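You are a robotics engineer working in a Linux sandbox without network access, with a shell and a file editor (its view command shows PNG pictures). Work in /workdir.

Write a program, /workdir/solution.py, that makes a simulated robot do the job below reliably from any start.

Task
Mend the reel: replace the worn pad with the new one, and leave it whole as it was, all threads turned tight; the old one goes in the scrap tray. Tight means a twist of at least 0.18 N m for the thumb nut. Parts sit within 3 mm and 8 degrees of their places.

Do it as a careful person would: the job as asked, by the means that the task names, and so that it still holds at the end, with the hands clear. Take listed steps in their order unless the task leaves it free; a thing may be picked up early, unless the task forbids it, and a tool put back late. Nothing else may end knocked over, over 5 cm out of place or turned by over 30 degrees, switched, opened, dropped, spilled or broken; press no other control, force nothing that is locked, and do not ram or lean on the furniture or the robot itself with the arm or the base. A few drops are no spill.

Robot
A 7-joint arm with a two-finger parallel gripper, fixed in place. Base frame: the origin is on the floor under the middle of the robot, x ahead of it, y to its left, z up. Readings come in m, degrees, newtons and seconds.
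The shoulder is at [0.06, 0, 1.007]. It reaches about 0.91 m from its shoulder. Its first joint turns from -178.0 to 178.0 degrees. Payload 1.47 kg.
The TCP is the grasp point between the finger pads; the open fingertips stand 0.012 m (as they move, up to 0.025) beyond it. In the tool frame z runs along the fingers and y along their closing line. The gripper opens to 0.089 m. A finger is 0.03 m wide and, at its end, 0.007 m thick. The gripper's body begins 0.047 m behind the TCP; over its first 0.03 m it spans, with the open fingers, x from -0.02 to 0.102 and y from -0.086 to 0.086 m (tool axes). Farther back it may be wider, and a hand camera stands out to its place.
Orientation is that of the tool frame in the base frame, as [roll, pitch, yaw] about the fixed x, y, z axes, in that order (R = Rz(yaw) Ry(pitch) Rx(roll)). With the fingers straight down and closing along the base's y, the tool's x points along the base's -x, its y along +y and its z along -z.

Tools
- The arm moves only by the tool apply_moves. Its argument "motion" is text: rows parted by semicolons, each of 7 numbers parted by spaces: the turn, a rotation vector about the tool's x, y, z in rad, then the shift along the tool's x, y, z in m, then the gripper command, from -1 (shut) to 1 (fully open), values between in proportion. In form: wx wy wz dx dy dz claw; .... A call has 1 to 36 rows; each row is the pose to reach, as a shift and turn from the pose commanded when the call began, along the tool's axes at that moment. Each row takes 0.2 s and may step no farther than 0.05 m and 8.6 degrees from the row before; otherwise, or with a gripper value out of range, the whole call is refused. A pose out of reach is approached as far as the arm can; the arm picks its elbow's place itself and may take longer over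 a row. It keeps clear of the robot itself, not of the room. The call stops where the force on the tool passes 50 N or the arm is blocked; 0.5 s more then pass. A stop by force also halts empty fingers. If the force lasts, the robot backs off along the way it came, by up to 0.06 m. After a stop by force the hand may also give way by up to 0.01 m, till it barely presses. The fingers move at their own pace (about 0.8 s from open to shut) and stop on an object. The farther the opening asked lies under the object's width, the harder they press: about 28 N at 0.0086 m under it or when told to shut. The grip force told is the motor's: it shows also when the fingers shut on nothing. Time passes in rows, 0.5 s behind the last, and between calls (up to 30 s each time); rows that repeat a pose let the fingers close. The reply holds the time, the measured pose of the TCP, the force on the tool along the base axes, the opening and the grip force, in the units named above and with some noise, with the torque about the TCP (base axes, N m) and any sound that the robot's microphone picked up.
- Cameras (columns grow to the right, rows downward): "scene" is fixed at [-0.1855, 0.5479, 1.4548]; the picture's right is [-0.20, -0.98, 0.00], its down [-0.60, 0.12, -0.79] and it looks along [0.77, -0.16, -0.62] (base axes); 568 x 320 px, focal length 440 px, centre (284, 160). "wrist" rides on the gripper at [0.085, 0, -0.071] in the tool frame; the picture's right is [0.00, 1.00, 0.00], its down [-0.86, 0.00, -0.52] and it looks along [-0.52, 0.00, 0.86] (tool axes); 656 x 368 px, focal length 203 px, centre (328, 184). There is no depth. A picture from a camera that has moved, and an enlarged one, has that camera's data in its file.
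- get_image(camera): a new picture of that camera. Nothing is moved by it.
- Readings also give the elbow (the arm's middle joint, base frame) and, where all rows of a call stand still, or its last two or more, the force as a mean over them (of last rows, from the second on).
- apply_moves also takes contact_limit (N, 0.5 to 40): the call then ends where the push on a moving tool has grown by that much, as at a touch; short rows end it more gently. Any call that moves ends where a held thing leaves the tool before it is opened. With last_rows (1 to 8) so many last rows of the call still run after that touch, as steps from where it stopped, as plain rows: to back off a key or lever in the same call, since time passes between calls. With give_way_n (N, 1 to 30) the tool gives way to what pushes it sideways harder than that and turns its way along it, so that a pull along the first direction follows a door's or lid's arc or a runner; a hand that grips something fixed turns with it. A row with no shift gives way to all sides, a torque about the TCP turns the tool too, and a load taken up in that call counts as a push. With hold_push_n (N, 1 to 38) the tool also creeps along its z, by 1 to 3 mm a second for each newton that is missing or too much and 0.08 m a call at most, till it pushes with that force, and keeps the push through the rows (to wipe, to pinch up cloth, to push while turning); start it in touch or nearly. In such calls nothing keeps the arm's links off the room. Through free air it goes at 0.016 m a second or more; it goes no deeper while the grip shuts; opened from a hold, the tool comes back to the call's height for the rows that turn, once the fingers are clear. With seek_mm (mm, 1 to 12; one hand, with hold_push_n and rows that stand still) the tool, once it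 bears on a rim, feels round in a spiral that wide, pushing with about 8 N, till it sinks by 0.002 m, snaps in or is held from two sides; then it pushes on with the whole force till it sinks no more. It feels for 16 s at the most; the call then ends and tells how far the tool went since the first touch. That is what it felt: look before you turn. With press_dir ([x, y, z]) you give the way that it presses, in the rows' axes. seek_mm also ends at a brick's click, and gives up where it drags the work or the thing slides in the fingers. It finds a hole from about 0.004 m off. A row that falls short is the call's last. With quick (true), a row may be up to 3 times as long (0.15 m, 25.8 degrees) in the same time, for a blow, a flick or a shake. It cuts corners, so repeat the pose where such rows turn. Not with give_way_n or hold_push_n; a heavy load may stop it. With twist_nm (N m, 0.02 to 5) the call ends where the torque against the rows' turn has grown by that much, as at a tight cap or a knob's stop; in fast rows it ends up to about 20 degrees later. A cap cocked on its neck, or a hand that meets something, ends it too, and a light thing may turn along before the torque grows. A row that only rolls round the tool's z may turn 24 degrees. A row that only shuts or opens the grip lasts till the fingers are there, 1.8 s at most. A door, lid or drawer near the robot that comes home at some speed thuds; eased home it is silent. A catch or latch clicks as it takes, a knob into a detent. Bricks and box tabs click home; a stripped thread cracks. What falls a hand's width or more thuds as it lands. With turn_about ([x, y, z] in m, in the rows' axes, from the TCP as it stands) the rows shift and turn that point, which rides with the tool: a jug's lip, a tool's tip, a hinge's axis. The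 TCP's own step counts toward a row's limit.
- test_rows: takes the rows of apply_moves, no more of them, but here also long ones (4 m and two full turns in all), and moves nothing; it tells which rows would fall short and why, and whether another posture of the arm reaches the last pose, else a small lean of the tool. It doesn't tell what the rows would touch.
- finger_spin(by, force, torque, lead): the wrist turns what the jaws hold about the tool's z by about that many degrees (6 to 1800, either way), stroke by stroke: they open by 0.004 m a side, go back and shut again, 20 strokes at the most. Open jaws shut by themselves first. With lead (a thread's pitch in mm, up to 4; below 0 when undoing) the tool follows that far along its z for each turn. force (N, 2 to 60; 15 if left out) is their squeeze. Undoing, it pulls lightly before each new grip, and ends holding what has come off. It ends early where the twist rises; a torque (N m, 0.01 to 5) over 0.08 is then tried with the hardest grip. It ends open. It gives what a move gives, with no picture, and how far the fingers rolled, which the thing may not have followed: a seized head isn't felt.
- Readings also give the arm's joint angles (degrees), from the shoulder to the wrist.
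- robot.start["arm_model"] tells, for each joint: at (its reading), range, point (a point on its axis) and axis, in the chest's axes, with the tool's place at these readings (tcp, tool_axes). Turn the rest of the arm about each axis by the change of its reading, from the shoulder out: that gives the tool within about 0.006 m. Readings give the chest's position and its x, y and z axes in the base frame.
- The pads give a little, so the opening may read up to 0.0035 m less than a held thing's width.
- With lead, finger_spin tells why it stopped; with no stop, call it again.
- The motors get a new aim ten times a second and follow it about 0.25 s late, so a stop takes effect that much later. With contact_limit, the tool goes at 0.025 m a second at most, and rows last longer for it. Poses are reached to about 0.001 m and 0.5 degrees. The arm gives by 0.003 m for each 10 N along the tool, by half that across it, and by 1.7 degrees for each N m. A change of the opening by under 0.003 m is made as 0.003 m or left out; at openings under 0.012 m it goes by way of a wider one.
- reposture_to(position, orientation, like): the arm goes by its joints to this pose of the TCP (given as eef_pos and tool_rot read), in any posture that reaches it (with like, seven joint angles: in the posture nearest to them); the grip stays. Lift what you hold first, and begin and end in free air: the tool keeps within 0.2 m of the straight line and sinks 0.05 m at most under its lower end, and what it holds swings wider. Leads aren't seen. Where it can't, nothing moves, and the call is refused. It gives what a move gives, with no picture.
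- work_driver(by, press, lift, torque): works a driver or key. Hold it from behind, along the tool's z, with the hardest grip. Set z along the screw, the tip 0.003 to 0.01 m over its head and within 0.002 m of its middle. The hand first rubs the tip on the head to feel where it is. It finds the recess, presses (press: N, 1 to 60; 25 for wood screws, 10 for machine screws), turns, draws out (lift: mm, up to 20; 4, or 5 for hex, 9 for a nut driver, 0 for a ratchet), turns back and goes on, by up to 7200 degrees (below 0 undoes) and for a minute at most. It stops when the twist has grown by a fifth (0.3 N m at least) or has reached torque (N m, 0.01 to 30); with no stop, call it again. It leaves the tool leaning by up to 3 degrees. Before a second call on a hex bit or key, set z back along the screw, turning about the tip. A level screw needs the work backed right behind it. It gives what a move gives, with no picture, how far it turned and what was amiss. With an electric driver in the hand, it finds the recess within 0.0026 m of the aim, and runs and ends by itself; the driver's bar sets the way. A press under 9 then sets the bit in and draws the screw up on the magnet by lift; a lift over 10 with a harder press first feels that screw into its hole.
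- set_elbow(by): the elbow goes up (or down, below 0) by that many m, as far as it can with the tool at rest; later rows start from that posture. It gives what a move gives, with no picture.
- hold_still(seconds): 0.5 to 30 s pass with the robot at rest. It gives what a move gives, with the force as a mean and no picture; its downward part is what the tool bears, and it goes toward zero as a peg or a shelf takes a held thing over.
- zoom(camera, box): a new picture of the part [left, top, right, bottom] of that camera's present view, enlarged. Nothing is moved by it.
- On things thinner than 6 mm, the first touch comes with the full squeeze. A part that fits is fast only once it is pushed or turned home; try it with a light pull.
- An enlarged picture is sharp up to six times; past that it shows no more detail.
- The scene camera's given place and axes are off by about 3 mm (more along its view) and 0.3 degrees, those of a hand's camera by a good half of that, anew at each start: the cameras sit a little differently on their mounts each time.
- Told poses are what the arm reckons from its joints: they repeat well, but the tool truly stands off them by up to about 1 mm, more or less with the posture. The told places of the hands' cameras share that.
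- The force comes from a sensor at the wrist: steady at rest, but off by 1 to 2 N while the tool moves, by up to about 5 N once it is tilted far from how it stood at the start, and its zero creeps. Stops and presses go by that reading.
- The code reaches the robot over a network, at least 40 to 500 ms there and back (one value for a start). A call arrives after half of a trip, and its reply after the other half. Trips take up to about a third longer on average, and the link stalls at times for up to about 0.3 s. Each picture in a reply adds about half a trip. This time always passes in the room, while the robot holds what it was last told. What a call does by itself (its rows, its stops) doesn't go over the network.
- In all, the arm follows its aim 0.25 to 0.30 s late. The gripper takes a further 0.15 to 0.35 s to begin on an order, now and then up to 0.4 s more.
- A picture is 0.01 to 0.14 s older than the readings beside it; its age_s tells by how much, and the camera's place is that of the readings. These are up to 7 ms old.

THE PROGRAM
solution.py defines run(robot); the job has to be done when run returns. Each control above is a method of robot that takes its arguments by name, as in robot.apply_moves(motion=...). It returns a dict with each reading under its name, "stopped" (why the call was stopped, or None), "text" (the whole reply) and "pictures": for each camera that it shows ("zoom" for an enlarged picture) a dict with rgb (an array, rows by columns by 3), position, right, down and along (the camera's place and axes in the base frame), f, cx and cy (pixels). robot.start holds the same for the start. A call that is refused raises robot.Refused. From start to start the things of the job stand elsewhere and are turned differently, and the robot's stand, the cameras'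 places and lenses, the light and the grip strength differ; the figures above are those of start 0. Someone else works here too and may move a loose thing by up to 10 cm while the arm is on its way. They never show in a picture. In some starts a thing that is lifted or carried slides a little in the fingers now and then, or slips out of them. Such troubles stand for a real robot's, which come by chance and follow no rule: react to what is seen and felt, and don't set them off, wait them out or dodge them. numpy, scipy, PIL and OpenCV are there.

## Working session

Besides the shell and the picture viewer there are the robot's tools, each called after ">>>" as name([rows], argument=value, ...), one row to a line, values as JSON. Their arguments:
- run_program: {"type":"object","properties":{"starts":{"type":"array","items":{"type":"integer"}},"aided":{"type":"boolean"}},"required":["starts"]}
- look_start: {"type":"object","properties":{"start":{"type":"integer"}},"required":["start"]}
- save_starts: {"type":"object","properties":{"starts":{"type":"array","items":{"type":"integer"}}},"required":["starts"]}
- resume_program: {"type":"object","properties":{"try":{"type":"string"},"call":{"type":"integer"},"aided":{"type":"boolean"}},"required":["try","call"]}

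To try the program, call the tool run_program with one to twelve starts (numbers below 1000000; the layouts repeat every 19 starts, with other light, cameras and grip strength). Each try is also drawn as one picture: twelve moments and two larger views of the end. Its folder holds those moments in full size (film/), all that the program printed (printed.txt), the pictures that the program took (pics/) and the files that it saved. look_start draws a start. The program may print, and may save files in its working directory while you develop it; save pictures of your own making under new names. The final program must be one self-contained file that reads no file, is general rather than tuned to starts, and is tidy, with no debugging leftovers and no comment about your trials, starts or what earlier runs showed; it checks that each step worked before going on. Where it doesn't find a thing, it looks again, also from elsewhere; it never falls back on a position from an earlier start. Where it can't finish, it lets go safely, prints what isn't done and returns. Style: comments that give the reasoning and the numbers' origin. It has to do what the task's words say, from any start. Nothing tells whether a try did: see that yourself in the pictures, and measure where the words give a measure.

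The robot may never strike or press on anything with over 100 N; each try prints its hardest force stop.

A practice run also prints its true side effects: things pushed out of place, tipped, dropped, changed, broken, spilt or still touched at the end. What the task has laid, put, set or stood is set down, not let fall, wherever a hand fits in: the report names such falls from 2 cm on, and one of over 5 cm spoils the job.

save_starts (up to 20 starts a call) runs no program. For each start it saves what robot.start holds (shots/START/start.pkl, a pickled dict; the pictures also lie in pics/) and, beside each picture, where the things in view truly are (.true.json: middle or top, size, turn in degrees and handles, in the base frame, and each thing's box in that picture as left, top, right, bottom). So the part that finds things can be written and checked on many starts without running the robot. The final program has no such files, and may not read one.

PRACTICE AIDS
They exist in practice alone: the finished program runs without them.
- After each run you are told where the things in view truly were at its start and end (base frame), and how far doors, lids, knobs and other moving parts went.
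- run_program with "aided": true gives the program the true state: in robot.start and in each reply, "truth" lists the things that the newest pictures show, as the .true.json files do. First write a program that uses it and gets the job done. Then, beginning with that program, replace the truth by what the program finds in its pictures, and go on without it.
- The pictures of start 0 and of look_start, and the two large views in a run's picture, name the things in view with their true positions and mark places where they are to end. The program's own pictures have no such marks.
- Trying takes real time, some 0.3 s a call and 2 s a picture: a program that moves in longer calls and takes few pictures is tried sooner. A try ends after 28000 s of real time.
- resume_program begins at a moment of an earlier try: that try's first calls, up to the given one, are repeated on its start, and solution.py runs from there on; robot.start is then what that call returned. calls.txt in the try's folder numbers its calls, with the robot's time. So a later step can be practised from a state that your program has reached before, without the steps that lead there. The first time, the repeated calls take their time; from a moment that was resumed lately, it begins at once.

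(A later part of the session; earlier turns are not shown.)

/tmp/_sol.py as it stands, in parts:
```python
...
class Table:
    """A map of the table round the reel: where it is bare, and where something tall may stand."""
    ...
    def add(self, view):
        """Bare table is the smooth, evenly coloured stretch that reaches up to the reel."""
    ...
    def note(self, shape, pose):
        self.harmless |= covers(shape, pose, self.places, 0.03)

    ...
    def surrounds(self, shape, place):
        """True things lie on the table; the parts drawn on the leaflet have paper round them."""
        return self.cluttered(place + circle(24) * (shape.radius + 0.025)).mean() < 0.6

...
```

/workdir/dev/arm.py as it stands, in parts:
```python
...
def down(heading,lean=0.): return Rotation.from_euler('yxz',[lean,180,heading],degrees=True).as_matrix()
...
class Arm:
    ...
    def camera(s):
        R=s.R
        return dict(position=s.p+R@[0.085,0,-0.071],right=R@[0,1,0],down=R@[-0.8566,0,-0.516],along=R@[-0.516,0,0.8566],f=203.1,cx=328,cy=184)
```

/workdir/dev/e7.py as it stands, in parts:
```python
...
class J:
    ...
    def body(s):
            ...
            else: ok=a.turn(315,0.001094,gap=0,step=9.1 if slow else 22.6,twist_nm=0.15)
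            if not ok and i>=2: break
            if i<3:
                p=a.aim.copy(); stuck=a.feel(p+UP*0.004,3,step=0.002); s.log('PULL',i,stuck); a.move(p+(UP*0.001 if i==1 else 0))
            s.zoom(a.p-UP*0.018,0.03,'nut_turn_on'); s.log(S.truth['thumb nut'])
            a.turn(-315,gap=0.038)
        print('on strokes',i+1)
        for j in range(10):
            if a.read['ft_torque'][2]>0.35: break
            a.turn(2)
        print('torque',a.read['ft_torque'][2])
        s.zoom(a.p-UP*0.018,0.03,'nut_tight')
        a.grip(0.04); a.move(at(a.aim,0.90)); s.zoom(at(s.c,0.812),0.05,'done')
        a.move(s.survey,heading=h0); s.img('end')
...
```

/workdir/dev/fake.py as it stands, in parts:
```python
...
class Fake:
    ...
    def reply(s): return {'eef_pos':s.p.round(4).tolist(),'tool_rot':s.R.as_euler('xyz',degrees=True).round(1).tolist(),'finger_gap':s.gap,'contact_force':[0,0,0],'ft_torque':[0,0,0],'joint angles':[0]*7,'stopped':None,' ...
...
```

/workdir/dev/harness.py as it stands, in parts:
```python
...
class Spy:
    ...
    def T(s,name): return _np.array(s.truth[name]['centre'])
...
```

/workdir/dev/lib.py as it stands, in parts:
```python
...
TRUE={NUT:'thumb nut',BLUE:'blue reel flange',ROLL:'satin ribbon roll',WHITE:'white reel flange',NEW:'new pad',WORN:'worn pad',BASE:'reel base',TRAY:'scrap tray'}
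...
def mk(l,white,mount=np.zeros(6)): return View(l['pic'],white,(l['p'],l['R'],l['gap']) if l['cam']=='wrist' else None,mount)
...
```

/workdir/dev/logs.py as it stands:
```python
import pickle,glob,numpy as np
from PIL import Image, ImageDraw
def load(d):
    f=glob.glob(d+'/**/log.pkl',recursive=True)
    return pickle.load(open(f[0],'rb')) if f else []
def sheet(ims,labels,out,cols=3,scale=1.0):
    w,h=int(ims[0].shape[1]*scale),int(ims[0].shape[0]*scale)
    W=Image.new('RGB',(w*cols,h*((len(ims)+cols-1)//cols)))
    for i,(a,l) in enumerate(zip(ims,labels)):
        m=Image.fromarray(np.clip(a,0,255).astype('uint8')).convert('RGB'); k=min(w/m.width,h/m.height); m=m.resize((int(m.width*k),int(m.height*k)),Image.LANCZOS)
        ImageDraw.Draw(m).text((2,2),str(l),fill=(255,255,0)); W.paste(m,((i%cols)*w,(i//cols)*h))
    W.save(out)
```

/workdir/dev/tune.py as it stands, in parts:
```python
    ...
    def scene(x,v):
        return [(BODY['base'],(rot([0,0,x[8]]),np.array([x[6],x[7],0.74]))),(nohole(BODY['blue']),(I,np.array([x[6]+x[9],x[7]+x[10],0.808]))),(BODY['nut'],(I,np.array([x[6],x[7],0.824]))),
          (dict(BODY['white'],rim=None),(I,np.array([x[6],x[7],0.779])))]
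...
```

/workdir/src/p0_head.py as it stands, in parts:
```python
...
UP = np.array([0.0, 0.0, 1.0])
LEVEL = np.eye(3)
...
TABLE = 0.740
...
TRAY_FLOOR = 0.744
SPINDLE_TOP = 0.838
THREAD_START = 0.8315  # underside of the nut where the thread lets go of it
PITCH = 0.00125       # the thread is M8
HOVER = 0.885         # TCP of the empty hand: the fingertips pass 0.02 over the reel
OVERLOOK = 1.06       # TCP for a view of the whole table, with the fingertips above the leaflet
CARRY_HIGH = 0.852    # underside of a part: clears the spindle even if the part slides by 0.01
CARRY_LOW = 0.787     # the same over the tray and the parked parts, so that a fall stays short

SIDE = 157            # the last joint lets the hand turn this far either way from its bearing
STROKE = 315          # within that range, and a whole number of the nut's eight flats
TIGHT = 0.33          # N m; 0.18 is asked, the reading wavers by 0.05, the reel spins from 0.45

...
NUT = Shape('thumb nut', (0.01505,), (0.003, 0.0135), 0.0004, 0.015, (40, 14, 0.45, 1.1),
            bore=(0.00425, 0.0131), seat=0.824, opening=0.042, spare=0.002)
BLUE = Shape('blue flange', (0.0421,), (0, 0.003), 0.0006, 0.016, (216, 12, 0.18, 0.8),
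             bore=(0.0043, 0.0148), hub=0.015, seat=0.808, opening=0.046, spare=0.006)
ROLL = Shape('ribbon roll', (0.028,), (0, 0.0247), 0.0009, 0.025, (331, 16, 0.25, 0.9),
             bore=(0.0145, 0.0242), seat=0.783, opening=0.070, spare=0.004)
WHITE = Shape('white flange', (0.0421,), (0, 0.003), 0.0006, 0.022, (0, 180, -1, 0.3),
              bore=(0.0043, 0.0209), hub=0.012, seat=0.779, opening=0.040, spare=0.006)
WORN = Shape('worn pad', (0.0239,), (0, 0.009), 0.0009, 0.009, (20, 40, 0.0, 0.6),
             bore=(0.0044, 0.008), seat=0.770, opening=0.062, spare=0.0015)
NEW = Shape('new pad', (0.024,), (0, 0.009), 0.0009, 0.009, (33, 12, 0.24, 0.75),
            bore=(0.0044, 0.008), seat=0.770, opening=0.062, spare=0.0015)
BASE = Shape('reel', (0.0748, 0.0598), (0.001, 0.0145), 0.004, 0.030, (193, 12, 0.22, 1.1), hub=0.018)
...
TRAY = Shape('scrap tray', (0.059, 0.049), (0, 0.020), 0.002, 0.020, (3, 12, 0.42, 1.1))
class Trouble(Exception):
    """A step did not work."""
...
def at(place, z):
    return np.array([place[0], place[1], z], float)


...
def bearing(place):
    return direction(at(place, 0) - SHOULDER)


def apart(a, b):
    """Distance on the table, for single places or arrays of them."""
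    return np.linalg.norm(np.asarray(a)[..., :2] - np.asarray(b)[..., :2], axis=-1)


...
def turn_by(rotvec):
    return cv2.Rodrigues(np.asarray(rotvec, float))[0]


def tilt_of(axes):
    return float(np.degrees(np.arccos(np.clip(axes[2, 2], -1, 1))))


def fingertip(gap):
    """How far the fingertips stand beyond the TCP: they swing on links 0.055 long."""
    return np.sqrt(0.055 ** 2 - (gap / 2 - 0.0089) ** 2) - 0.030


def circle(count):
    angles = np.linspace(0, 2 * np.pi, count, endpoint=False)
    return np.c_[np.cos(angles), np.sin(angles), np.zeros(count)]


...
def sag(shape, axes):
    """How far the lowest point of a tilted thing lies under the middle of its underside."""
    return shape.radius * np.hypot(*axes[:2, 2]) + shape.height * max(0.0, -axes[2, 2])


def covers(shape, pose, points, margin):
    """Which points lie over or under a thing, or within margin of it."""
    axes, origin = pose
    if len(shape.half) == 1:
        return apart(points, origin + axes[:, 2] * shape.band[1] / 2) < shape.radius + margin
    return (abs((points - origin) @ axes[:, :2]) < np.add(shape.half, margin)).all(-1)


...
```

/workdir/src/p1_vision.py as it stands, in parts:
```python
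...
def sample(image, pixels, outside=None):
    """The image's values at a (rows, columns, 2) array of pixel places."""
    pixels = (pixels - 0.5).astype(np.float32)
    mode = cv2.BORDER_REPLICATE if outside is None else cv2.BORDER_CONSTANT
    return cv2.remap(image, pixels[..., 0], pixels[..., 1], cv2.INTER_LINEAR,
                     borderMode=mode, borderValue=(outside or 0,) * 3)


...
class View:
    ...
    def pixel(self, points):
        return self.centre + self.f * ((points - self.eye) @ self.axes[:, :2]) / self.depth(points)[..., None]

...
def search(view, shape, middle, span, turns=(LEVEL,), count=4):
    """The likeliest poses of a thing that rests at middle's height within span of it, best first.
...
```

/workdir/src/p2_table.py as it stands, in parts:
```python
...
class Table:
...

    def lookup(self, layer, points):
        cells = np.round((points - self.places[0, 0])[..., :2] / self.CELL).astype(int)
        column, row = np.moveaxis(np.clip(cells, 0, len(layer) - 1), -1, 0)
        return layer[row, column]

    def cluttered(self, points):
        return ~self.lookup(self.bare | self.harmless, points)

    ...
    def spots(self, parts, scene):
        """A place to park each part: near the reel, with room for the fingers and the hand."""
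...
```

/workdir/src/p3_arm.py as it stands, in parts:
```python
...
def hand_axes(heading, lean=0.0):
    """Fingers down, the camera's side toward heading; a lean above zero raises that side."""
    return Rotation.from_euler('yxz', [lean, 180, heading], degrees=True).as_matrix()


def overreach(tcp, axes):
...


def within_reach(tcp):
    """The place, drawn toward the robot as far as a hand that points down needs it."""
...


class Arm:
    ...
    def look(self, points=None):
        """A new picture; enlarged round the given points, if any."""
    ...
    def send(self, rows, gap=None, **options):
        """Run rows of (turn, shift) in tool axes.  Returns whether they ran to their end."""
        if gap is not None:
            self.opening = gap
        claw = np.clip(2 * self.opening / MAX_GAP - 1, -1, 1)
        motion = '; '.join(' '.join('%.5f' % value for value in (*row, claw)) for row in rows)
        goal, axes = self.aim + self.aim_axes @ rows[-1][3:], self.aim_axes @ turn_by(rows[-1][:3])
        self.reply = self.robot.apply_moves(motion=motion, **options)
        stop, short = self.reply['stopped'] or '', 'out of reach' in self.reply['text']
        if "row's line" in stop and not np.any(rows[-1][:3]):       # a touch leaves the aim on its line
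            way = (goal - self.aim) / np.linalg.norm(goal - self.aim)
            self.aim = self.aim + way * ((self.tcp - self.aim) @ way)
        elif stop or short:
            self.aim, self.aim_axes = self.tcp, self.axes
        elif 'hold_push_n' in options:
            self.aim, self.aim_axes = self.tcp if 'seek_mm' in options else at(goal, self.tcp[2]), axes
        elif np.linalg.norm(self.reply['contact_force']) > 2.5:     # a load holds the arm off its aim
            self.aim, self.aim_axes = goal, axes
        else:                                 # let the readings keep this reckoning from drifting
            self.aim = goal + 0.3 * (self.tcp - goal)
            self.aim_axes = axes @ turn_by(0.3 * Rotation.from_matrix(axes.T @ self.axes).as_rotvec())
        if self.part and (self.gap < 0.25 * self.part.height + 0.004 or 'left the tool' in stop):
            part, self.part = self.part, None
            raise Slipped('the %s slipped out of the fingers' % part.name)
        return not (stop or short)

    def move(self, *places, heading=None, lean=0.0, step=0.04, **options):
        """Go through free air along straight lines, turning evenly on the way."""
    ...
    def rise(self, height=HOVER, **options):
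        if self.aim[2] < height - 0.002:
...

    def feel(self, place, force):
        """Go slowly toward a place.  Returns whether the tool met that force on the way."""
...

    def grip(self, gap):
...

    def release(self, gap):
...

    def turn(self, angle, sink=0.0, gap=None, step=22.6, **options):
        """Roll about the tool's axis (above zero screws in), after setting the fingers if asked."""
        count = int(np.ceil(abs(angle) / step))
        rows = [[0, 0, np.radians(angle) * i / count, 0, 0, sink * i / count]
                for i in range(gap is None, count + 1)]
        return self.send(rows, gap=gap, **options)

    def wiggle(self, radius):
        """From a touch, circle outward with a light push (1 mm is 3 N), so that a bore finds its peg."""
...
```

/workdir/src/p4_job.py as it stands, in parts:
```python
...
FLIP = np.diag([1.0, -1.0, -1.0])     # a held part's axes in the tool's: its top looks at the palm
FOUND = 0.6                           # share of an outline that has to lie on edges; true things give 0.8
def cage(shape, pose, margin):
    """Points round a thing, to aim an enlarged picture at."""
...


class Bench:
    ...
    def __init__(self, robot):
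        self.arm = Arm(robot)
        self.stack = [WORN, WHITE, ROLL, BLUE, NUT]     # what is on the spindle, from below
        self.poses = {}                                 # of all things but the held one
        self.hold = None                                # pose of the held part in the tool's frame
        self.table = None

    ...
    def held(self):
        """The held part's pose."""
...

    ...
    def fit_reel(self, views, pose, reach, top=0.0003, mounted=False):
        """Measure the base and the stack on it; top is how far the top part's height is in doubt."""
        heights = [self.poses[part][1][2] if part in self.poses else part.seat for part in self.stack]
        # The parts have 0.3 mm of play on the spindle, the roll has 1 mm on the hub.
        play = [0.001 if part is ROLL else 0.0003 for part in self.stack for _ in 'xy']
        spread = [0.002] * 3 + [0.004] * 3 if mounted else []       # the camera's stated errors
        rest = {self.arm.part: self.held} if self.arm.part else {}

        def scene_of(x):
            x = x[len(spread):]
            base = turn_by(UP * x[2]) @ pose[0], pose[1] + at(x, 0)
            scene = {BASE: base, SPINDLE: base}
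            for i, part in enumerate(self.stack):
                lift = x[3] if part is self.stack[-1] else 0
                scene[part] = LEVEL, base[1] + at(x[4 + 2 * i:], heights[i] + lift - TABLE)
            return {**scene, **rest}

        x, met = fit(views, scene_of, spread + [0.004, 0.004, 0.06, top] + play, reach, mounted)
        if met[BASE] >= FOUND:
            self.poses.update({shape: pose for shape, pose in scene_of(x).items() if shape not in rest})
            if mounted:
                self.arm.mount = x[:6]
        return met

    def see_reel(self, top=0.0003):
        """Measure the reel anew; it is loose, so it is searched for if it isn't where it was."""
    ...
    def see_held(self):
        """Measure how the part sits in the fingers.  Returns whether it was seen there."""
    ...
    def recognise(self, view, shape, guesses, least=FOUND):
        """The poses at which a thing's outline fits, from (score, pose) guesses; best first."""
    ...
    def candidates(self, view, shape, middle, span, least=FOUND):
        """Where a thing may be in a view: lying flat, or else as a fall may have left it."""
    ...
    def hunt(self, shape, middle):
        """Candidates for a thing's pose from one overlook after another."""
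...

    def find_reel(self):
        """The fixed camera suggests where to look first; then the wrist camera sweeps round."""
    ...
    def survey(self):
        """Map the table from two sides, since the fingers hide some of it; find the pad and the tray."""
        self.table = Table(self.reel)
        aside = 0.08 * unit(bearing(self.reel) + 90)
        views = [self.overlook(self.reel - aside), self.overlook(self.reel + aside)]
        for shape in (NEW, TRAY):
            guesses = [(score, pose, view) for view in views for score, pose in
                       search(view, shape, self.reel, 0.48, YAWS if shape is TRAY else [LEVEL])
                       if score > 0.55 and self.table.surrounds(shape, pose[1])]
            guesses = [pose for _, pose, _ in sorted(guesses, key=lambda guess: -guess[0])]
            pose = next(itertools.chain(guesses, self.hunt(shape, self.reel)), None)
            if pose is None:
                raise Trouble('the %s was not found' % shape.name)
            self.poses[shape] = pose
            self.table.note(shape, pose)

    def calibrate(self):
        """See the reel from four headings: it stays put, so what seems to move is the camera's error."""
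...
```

```bash
cd /workdir; python - <<'EOF'
import re
def sub(f,a,b,n=1):
    s=open(f).read(); assert s.count(a)>=1,(f,a); open(f,'w').write(s.replace(a,b,n))
sub('src/p0_head.py',"""SIDE = 157            # the last joint lets the hand turn this far either way from its bearing
STROKE = 315          # within that range, and a whole number of the nut's eight flats
""","""SIDE = 157.5          # the last joint lets the hand turn this far either way from its bearing
STROKE = 2 * SIDE     # which is a whole number of the nut's eight flats
LEAD = PITCH * STROKE / 360
""")
sub('src/p3_arm.py',"if self.part and (self.gap < 0.25 * self.part.height + 0.004 or 'left the tool' in stop):","if self.part and (self.gap < 0.7 * self.part.width or 'left the tool' in stop):")
sub('src/p3_arm.py',"count = int(np.ceil(abs(angle) / step))\n        rows = [[0, 0, np.radians(angle)","count = int(abs(angle) / step) + 1\n        rows = [[0, 0, np.radians(angle)")
sub('src/p4_job.py',"heights = [self.poses[part][1][2] if part in self.poses else part.seat for part in self.stack]","heights = [self.nut_level if part is NUT else part.seat for part in self.stack]")
sub('src/p4_job.py',"""        self.poses = {}                                 # of all things but the held one
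""","""        self.nut_level = NUT.seat                       # where the nut is expected on its thread
        self.poses = {}                                 # of all things but the held one
""")
EOF
git mv 2>/dev/null; mv src/p4_job.py src/p4_bench.py
cat > src/p5_job.py <<'EOF'

# ---------------------------------------------------------------------------------- handling

def hand_points(gap):
    """Points on the outer faces of the fingers and on the underside of the palm, in tool axes."""
    fingers = [(x, side * (gap / 2 + 0.008 + max(0, back - 0.012)), fingertip(gap) - back)
               for x in (-0.015, 0, 0.015) for side in (-1, 1) for back in (0, 0.012, 0.03)]
    palm = itertools.product(np.linspace(-0.02, 0.102, 7), np.linspace(-0.086, 0.086, 9), [-0.047])
    return np.array([*fingers, *palm])


def grip_place(part, pose, tool):
    """The TCP that holds a part: at its usual depth, or past its middle if it stands on edge."""
    axis, along = pose[0][:, 2], tool[:, 2]
    askew = 1 - abs(axis @ along)
    tips = pose[1] + axis * (part.spare + askew * (part.height / 2 - part.spare)) + along * askew * 0.006
    tips[2] = max(tips[2], TABLE + 0.0015 + 0.015 * abs(tool[2, 0]))     # a finger is 0.03 wide
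    return tips - along * fingertip(part.width)


class Job(Bench):
    """The handling of the parts.  Each method checks its result and raises Trouble if it is amiss."""

    @property
    def swing(self):
        """The lean of the hand at which the held part is level."""
        return float(np.degrees(np.arctan2(self.hold[0][0, 2], -self.hold[0][2, 2])))

    def on_spindle(self, pose):
        return apart(pose[1], self.reel) < 0.005

    def forget(self, part):
        if part in self.stack:
            self.stack.remove(part)
        return self.poses.pop(part, None)

    def crowding(self, points, part):
        """A cost for having these points of the hand in or near other things."""
        cost = 0.1 * self.table.cluttered(points).sum()
        for shape, pose in self.poses.items():
            top = pose[1][2] + sag(shape, pose[0]) + (shape.band[1] if shape is BASE else shape.height)
            for margin in (0.002, 0.006, 0.014) if shape is not part else ():
                near = covers(shape, pose, points, margin) & (points[:, 2] < top + margin)
                if shape is TRAY:             # only its walls are in the way
                    near &= ~covers(shape, pose, points, -margin - 0.003)
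                cost += 0.02 / margin * near.any()
        return cost

    def attitude(self, part, pose, extra=0.0):
        """Heading and lean for taking a part at a pose, or for laying it there with extra lean."""
        hand, options = hand_points(part.opening), []
        for side in np.arange(-155, 156, 5):
            heading = bearing(pose[1]) + side
            ahead, across, upward = pose[0][:, 2] @ turn_by(UP * np.radians(heading))
            square = np.degrees(np.arctan2(-ahead, upward)) if upward > 0.5 else 0.0
            for stretch in (0, -20, 20):      # leaning outward brings far places within reach
                lean = float(np.clip(square + extra + stretch, -20, 45))
                tool = hand_axes(heading, lean)
                tcp = grip_place(part, pose, hand_axes(heading, lean - extra))
                # The fingers have to close across the part's axis.  The camera is best kept on the
                # robot's side, away from the leaflet, and a lean should point away from the robot.
                cost = (self.crowding(tcp + hand @ tool.T, part) + 40 * abs(across)
                        + 0.2 * abs(square + extra - lean) + 1000 * max(0, overreach(tcp + UP * 0.04, tool))
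                        + abs(side - 155) / 300 + 0.1 * max(0, -lean * np.cos(np.radians(side))))
                options.append((cost, heading, lean, overreach(tcp, tool)))
        _, heading, lean, beyond = min(options)
        if beyond > 0:
            raise Trouble('the %s is out of reach' % part.name)
        return heading, lean

    def travel(self, place, heading, lean=0.0):
        """Go to a place of the TCP: low over the bare table, higher near the reel and unknown things."""
        arm = self.arm
        way = np.linspace(arm.aim, place, int(apart(arm.aim, place) / 0.02) + 2)
        if arm.part:
            way[:, 2] = np.interp(apart(way, self.reel), [0.105, 0.135], [CARRY_HIGH, CARRY_LOW])
            way[:, 2] += arm.tcp[2] - self.underside
        else:
            way[:, 2] = HOVER
        beside = way[:, None] + 0.03 * circle(8)
        if apart(arm.aim, place) > 0.05 and self.table.cluttered(beside[2:-2]).all(-1).any():
            way[:, 2] = OVERLOOK - 0.06
        way = [within_reach(point) for point in way[:-1]] + [at(place, max(place[2], way[-1, 2]))]
        if way[0][2] < arm.aim[2]:            # no need to come down before setting off
            way = way[1:]
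        if overreach(way[-1], hand_axes(heading, lean)) > 0:
            way[-1] = within_reach(way[-1])
        arm.move(*way, heading=heading, lean=lean, step=0.03)

    def over_reel(self):
        if not self.arm.part:
            self.arm.rise()
        self.travel(at(self.reel, 0), bearing(self.reel) + SIDE, self.swing if self.arm.part else 0.0)

    def whereabouts(self, shape):
        """Poses at which a loose thing may be: where it was, close by, then anywhere."""
        last = self.poses.get(shape)
        middle = last[1] if last else self.arm.tcp
        if last:
            yield last
        self.arm.rise(HOVER + 0.03)
        self.poses.pop(shape, None)
        yield from itertools.islice(self.candidates(self.arm.look(), shape, middle, 0.12), 3)
        yield from self.hunt(shape, middle)

    def confirm(self, shape, pose):
        """Look closely at a thing that should be near this pose.  Returns its true pose, or None."""
        view = self.arm.look(cage(shape, pose, 0.025))
        guesses = search(view, shape, pose[1] - UP * sag(shape, pose[0]), 0, [pose[0]], count=1)
        for axes, origin in self.recognise(view, shape, guesses):
            if tilt_of(axes) < 4 and abs(origin[2] - TABLE) < 0.003:
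                origin = at(origin, TABLE)
            self.poses[shape] = axes if tilt_of(axes) > 4 or shape is TRAY else LEVEL, origin
            return self.poses[shape]
        return None

    def approach(self, part):
        """Bring the open fingers just over a loose part; the last look comes as late as it can."""
        arm = self.arm
        for pose in self.whereabouts(part):
            heading, lean = self.attitude(part, pose)
            arm.rise()
            self.travel(grip_place(part, pose, hand_axes(heading, lean)), heading, lean)
            if pose := self.confirm(part, pose):
                heading, lean = self.attitude(part, pose)
                place = grip_place(part, pose, hand_axes(heading, lean))
                top = pose[1][2] + sag(part, pose[0]) + part.height * pose[0][2, 2]
                low = max(top, SPINDLE_TOP if apart(place, self.reel) < 0.06 else 0) + 0.035
                arm.move(at(place, min(arm.aim[2], low + 0.04)), at(place, low), heading=heading, lean=lean,
                         gap=part.opening)
                if pose := self.confirm(part, pose):
                    return pose
        raise Trouble('the %s was not found' % part.name)

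    def close_round(self, part, pose):
        """Lower the open fingers round a part."""
        arm = self.arm
        place = grip_place(part, pose, arm.aim_axes)
        if apart(place, arm.aim) > 0.0005 or arm.opening != part.opening:
            arm.move(at(place, arm.aim[2]), lean=arm.lean, gap=part.opening)
        if abs(place[2] - arm.aim[2]) > 0.0005 and arm.feel(place, 5) and arm.tcp[2] > place[2] + 0.003:
            raise Trouble('the fingers landed on something at the ' + part.name)

    def check_grip(self, part):
        # The pads give up to 0.0035, and the nut is 0.002 narrower across its flats.
        if not -0.006 < self.arm.gap - part.width < 0.003:
            raise Trouble('the fingers did not get hold of the ' + part.name)

    def take(self, part, pose):
        """Count the part that the fingers have closed on as held, and lift it clear."""
        arm = self.arm
        self.check_grip(part)
        axes, origin = pose
        if axes[:, 2] @ (arm.axes[:, 0] - arm.axes[:, 2] * 2) < 0:      # on edge, either face may be the top
            axes, origin = axes @ FLIP, origin + axes[:, 2] * part.height
        axis = axes[:, 2] @ arm.axes
        self.hold = turn_by([0, -np.arctan2(axis[0], -axis[2]), 0]) @ FLIP, (origin - arm.tcp) @ arm.axes * [1, 0, 1]
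        self.forget(part)
        arm.part = part
        self.lift()
        if not self.see_held():
            raise Trouble('the %s is not to be seen in the fingers' % part.name)

    def lift(self):
        """Straight up, by feel, since the part may still be on the spindle."""
        arm = self.arm
        height = CARRY_HIGH if apart(arm.tcp, self.reel) < 0.06 else self.underside + 0.015
        if height > self.underside + 0.001 and arm.feel(arm.aim + UP * (height - self.underside), 6):
            raise Trouble('the %s caught on something' % arm.part.name)

    def fetch(self, part):
        if part in self.stack:
            if part is NUT:
                return self.unscrew()
            self.over_reel()
            self.check_top(part)
            pose = self.poses[part]
        else:
            pose = self.approach(part)
        self.close_round(part, pose)
        self.arm.grip(0)
        self.take(part, pose)

    def check_top(self, part):
        """See that the part is the top of the stack, at its height; if not, it counts as loose."""
        level = self.nut_level if part is NUT else part.seat
        met = self.see_reel(top=0.002)
        if met[part] < FOUND or abs(self.poses[part][1][2] - level) > 0.003:
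            self.forget(part)
            raise Trouble('the %s is not in its place on the spindle' % part.name)

    def carry(self, place):
        """Bring the held part over a place, as level as the hand can hold it."""
        arm = self.arm
        heading, lean = self.attitude(arm.part, (LEVEL, place), self.swing)
        self.travel(place - at(hand_axes(heading, lean) @ self.hold[1], 0), heading, lean)
        self.see_held()

    def set_down(self, place):
        """Lower the held part till it bears on the surface at place, and only then let go."""
        arm, part = self.arm, self.arm.part
        arm.move(arm.aim + at(place - self.held[1], place[2] + 0.02 - self.underside), lean=arm.lean)
        touched = arm.feel(arm.aim + UP * (place[2] - 0.006 - self.underside), 3)
        self.see_held()
        if not touched or self.underside > place[2] + (0.003 if tilt_of(self.held[0]) < 10 else 0.008):
            self.table.block(place, part.radius)
            raise Trouble('something is under the ' + part.name)
        place = at(self.held[1], place[2])
        arm.release(part.opening)
        arm.rise()
        self.poses[part] = LEVEL, place
        if not self.confirm(part, self.poses[part]):
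            raise Trouble('the %s does not lie where it was put' % part.name)

    def park(self, part):
        """Lay a part on the bare table, leaving room for those that have yet to come off."""
        waiting = self.stack[1:] if WORN in self.stack else []
        place = self.table.spots([part] + waiting, self.poses)[part]
        self.carry(place)
        self.set_down(place)

    def scrap(self, part):
        """Lay a part in the middle of the tray, which is measured from right above."""
        for pose in self.whereabouts(TRAY):
            self.poses[TRAY] = pose
            self.carry(at(pose[1], TRAY_FLOOR))
            if pose := self.confirm(TRAY, pose):
                self.set_down(at(pose[1], TRAY_FLOOR))
                if not covers(TRAY, pose, self.poses[part][1], -part.radius):
                    raise Trouble('the %s is not inside the tray' % part.name)
                return
        raise Trouble('the scrap tray was not found')

    def centre(self):
        """Bring the held part level and over the spindle, seeing both from one place of the camera."""
        arm = self.arm
        for _ in range(4):
            if not self.see_held():
                raise Trouble('the %s is not to be seen in the fingers' % arm.part.name)
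            self.see_reel()
            # The roll goes over the white flange's hub, the other parts over the spindle.
            target = at(self.poses[WHITE][1] if arm.part is ROLL else self.reel, SPINDLE_TOP + 0.005)
            miss = apart(target, self.held[1])
            arm.move(target - hand_axes(arm.heading, self.swing) @ self.hold[1], lean=self.swing)
            if miss < 0.002:
                return
        raise Trouble('the %s could not be centred' % arm.part.name)

    def lower_to(self, seat, radius):
        """Feel the held part down the spindle.  It may catch on the tip, the ledge and the hub."""
        arm = self.arm
        caught = np.inf
        for _ in range(5):
            touched = arm.feel(arm.aim + UP * (min(seat - self.underside, 0) - 0.003), 4)
            if abs(self.underside - seat) > 0.0015:     # it may have slid in the fingers
                self.see_held()
            if self.underside < seat + 0.002:
                if touched:
                    return True
            elif self.underside > caught - 0.001:
                break
            else:
                caught = self.underside
                arm.wiggle(radius)
        return False

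    def put_on(self, part):
        """Slip a part over the spindle and let go of it once it is down."""
        arm, seat = self.arm, THREAD_START if part is NUT else part.seat
        self.over_reel()
        for radius in (0.001, 0.0016, 0.0025):          # the bores have 0.3 mm of play
            self.centre()
            if self.lower_to(seat, radius):
                break
            self.lift()
        else:
            raise Trouble('the %s does not go down the spindle' % part.name)
        if part is NUT:
            arm.turn(STROKE, hold_push_n=4)             # a light push lets the thread take it
            self.nut_level = self.underside
        self.stack.append(part)
        if part is NUT:
            arm.part = None
            return self.reach_nut(SIDE)
        arm.release(part.opening)
        arm.rise()
        self.check_top(part)

    def reach_nut(self, side):
        """Put the open fingers round the nut, with the wrist at one end of its range."""
        arm = self.arm
        if apart(arm.aim, self.reel) > 0.005 or abs(arm.lean) > 0.7:
            arm.release(NUT.opening)
            self.over_reel()
        arm.turn(arm.heading - bearing(self.reel) - side, gap=NUT.opening)
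        self.check_top(NUT)
        self.nut_level = max(self.poses[NUT][1][2], NUT.seat)
        self.close_round(NUT, (LEVEL, at(self.reel, self.nut_level)))

    def unscrew(self):
        """Undo the nut stroke by stroke, and near the thread's end try whether it lifts off."""
        arm = self.arm
        for _ in range(16):                             # the thread is seven strokes long
            self.reach_nut(-SIDE)
            arm.turn(-STROKE, -LEAD, gap=0)
            self.check_grip(NUT)
            self.nut_level = min(self.nut_level + LEAD, THREAD_START)
            if self.nut_level > THREAD_START - 0.0015 and not arm.feel(arm.aim + UP * 0.005, 3):
                return self.take(NUT, (LEVEL, arm.tcp - UP * NUT.drop))
        raise Trouble('the thumb nut does not come off')

    def run_down(self):
        """Screw the nut down till the twist rises; slowly near its seat, so as not to overshoot."""
        arm = self.arm
        for _ in range(14):
            self.reach_nut(SIDE)
            left = self.nut_level - NUT.seat
            if self.nut_level > THREAD_START - 0.0012:
                free = arm.turn(STROKE, gap=0, hold_push_n=4)
            else:
                free = arm.turn(STROKE, min(LEAD, left), gap=0, step=9.1 if left < 0.003 else 22.6, twist_nm=0.15)
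            self.check_grip(NUT)
            if not free:
                return
            self.nut_level -= min(LEAD, left)
        raise Trouble('the thumb nut does not go down')

    def tighten(self):
        """Run the nut down, then turn it on in small steps while reading the twist at the wrist."""
        arm = self.arm
        if NUT not in self.stack:
            self.shift(NUT, self.put_on)
        self.run_down()
        if arm.heading - bearing(self.reel) < 30 - SIDE:        # too little of the wrist's range is left
            arm.turn(-90, gap=NUT.opening)
            arm.grip(0)
        twists = [0.0]
        while np.mean(twists[-2:]) < TIGHT and len(twists) < 12:
            arm.turn(2)
            twists.append(arm.reply['ft_torque'][2])
        arm.release(NUT.opening)
        arm.rise()
        if np.mean(twists[-2:]) < 0.24:                 # the 0.18 that is asked, and the reading's doubt
            raise Trouble('the thumb nut is not tight yet')
        self.nut_level = NUT.seat
        self.check_top(NUT)

    def shift(self, part, deliver):
        """Fetch a part and deliver it.  One that sits badly in the fingers is laid down and taken anew."""
        if not self.arm.part:
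            self.fetch(part)
        slide = self.hold[1] - [0, 0, part.drop]
        if deliver != self.park and (abs(self.swing) > 8 or np.linalg.norm(slide) > 0.01):
            self.park(part)
            raise Trouble('the %s sat badly in the fingers' % part.name)
        deliver(part)

    def back_off(self):
        """Get clear after a trouble, keeping what is held."""
        arm = self.arm
        if arm.part:
            self.lift()
        else:
            arm.release(max(arm.gap + 0.012, NUT.opening))
            arm.rise()

    def persist(self, step, *arguments):
        """Do a step; after a trouble, look again and go on from how things are then."""
        for attempt in range(6):
            try:
                if attempt:
                    self.back_off()
                return step(*arguments)
            except Trouble as trouble:
                print('Trying again: %s.' % trouble)
        raise Trouble('six attempts failed')

    def prepare(self):
        self.find_reel()
        self.survey()
        self.calibrate()

    def withdraw(self):
        """Leave the hand empty and clear.  A held part is set down first, if need be right below."""
        arm = self.arm
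        for ending in (self.back_off, lambda: arm.part and self.park(arm.part),
                       lambda: arm.part and arm.feel(at(arm.aim, TABLE), 3), lambda: arm.part and arm.release(0.08),
                       lambda: arm.rise(0.95)):
            try:
                ending()
            except (Trouble, arm.robot.Refused) as trouble:
                print('While letting go: %s.' % trouble)


def run(robot):
    job = Job(robot)
    steps = [('find the reel, the new pad and the tray', job.prepare)]
    steps += [('take off the ' + part.name, job.shift, part, job.park) for part in (NUT, BLUE, ROLL, WHITE)]
    steps += [('lay the worn pad in the scrap tray', job.shift, WORN, job.scrap)]
    steps += [('put on the ' + part.name, job.shift, part, job.put_on) for part in (NEW, WHITE, ROLL, BLUE)]
    steps += [('screw the thumb nut on tight', job.tighten)]
    try:
        while steps:
            job.persist(*steps[0][1:])
            steps.pop(0)
        print('Done: the reel is whole with the new pad, the nut is tight and the worn pad is in the tray.')
    except (Trouble, robot.Refused) as trouble:
        print('Stopped, as %s.  Not done: %s.' % (trouble, '; '.join(step[0] for step in steps)))
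    job.withdraw()
EOF
python - <<'EOF'
def sub(f,a,b,n=1):
    s=open(f).read(); assert s.count(a)>=1,(f,a); open(f,'w').write(s.replace(a,b,n))
sub('/workdir/src/p2_table.py',"""    def lookup(self""","""    def block(self, place, radius):
        self.bare &= apart(self.places, place) > radius

    def lookup(self""")
EOF
cat src/p*.py > /tmp/_chk.py; python -m pyflakes /tmp/_chk.py 2>&1 | head; python -c "
import sys; sys.path.insert(0,'dev'); import lib; print('ok')"; python --version; cat /tmp/t3.py | head -30
```

```text
python3.13: No module named pyflakes
ok
Python 3.13.15
import sys,pickle; sys.path.insert(0,'dev')
from lib import *
ORDER=[WORN,WHITE,ROLL,BLUE,NUT]
def reel_scene(pose,stack,x):
    axes=turn_by(UP*x[2])@pose[0]; foot=pose[1]+at(x,0)
    scene={BASE:(axes,foot),SPINDLE:(axes,foot)}
    for i,p in enumerate(stack): scene[p]=(LEVEL,at(foot[:2]+x[3+2*i:5+2*i],p.seat))
    return scene
def play(stack): return [v for p in stack for v in [0.001 if p is ROLL else 0.0001 if p is NUT else 0.0003]*2]
CAL={}
for d in sorted(glob.glob('runs/010_*')):
    L=load(d); l=[l for l in L if l['tag']=='survey'][0]; w=white_of(l['pic']); v=mk(l,w); c=l['truth']['reel base']['centre']
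    YAWS=[turn_by(UP*np.radians(a)) for a in range(0,180,6)]
    b=search(v,BLUE,at(c,0.808),0.06)[0][1]; pose=search(v,BASE,at(b[1],0.74),0.0,YAWS)[0][1]; pose=(pose[0],at(b[1],0.74))
    x,met=fit([v],lambda x:reel_scene(pose,ORDER,x),[0.004,0.004,0.1]+play(ORDER),0.006)
    pose=reel_scene(pose,ORDER,x)[BASE]; e0=pose[1][:2]-c[:2]
    V=[mk(l,w) for l in L if l['tag']=='cal']; t0=time.time()
    x,met2=fit(V,lambda x:reel_scene(pose,ORDER,x[6:]),[0.002]*3+[0.004]*3+[0.005,0.005,0.05]+play(ORDER),0.005,True)
    pose=reel_scene(pose,ORDER,x[6:])[BASE]
    print(d[-2:],np.round(e0*1e3,1),' '.join('%s %.2f'%(k.name[:4],m) for k,m in met.items() if m),'|',np.round(x[:3]*1e3,2),np.round(np.degrees(x[3:6]),2),np.round((pose[1][:2]-c[:2])*1e3,1),' '.join('%s %.2f'%(k.name[:4],m) for k,m in met2.items() if m),'%.1fs'%(time.time()-t0))
    CAL[d]=(w,x[:6],pose)
pickle.dump(CAL,open('/tmp/cal.pkl','wb'))
```

```bash
cd /workdir; cat > /tmp/t7.py <<'EOF'
import sys,pickle; sys.path.insert(0,'dev')
from lib import *
CAL=pickle.load(open('/tmp/cal.pkl','rb'))
ims=[];labs=[]
for d in sorted(glob.glob('runs/010_*')):
    L=load(d); w,m,pose=CAL[d]; l=[l for l in L if l['tag']=='survey'][0]; v=mk(l,w,m)
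    t0=time.time(); T=Table(pose[1]); T.add(v); t1=time.time()
    tr=L[-1]['truth']; scene={BASE:pose}
    for s in (NEW,TRAY):
        t=l['truth'].get(TRUE[s]) or tr.get(TRUE[s])
        scene[s]=(turn_by(UP*np.radians(t['yaw'])),at(t['centre'],TABLE)); T.note(s,scene[s])
    try: sp=T.spots([NUT,BLUE,ROLL,WHITE],scene)
    except Trouble as e: sp={}; print(e)
    t2=time.time()
    im=sample(v.rgb,v.pixel(T.places),0); im[T.bare]=im[T.bare]*0.7+[0,60,0]; h=T.harmless&~T.bare; im[h]=im[h]*0.7+[0,0,70]
    im=np.ascontiguousarray(im.clip(0,255).astype('uint8'))
    for p,q in sp.items(): cv2.circle(im,tuple(((q-T.places[0,0])[:2]/T.CELL).astype(int)),int(p.radius/T.CELL),(255,0,0),1)
    ims.append(im[::-1]); labs.append(d[-2:]); print(d[-2:],'%.2f %.2f'%(t1-t0,t2-t1),[round(float(apart(q,pose[1])),2) for q in sp.values()],[T.surrounds(s,scene[s][1]) for s in (NEW,TRAY)])
sheet(ims,labs,'m1.png',4,1.1)
EOF
python /tmp/t7.py
```

```text
21 0.14 0.09 [0.14, 0.15, 0.23, 0.27] [np.True_, np.True_]
23 0.08 0.09 [0.17, 0.15, 0.24, 0.15] [np.True_, np.True_]
26 0.06 0.09 [0.15, 0.16, 0.18, 0.22] [np.True_, np.True_]
27 0.06 0.09 [0.15, 0.15, 0.15, 0.28] [np.True_, np.True_]
28 0.06 0.08 [0.15, 0.17, 0.24, 0.17] [np.True_, np.True_]
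29 0.06 0.09 [0.17, 0.15, 0.23, 0.36] [np.True_, np.True_]
33 0.06 0.08 [0.17, 0.16, 0.24, 0.23] [np.True_, np.True_]
35 0.08 0.09 [0.17, 0.27, 0.15, 0.15] [np.True_, np.True_]
38 0.07 0.09 [0.14, 0.15, 0.16, 0.21] [np.True_, np.True_]
39 0.07 0.09 [0.14, 0.16, 0.15, 0.23] [np.True_, np.True_]
50 0.06 0.08 [0.14, 0.17, 0.22, 0.24] [np.True_, np.True_]
55 0.06 0.08 [0.16, 0.15, 0.21, 0.25] [np.True_, np.True_]
```

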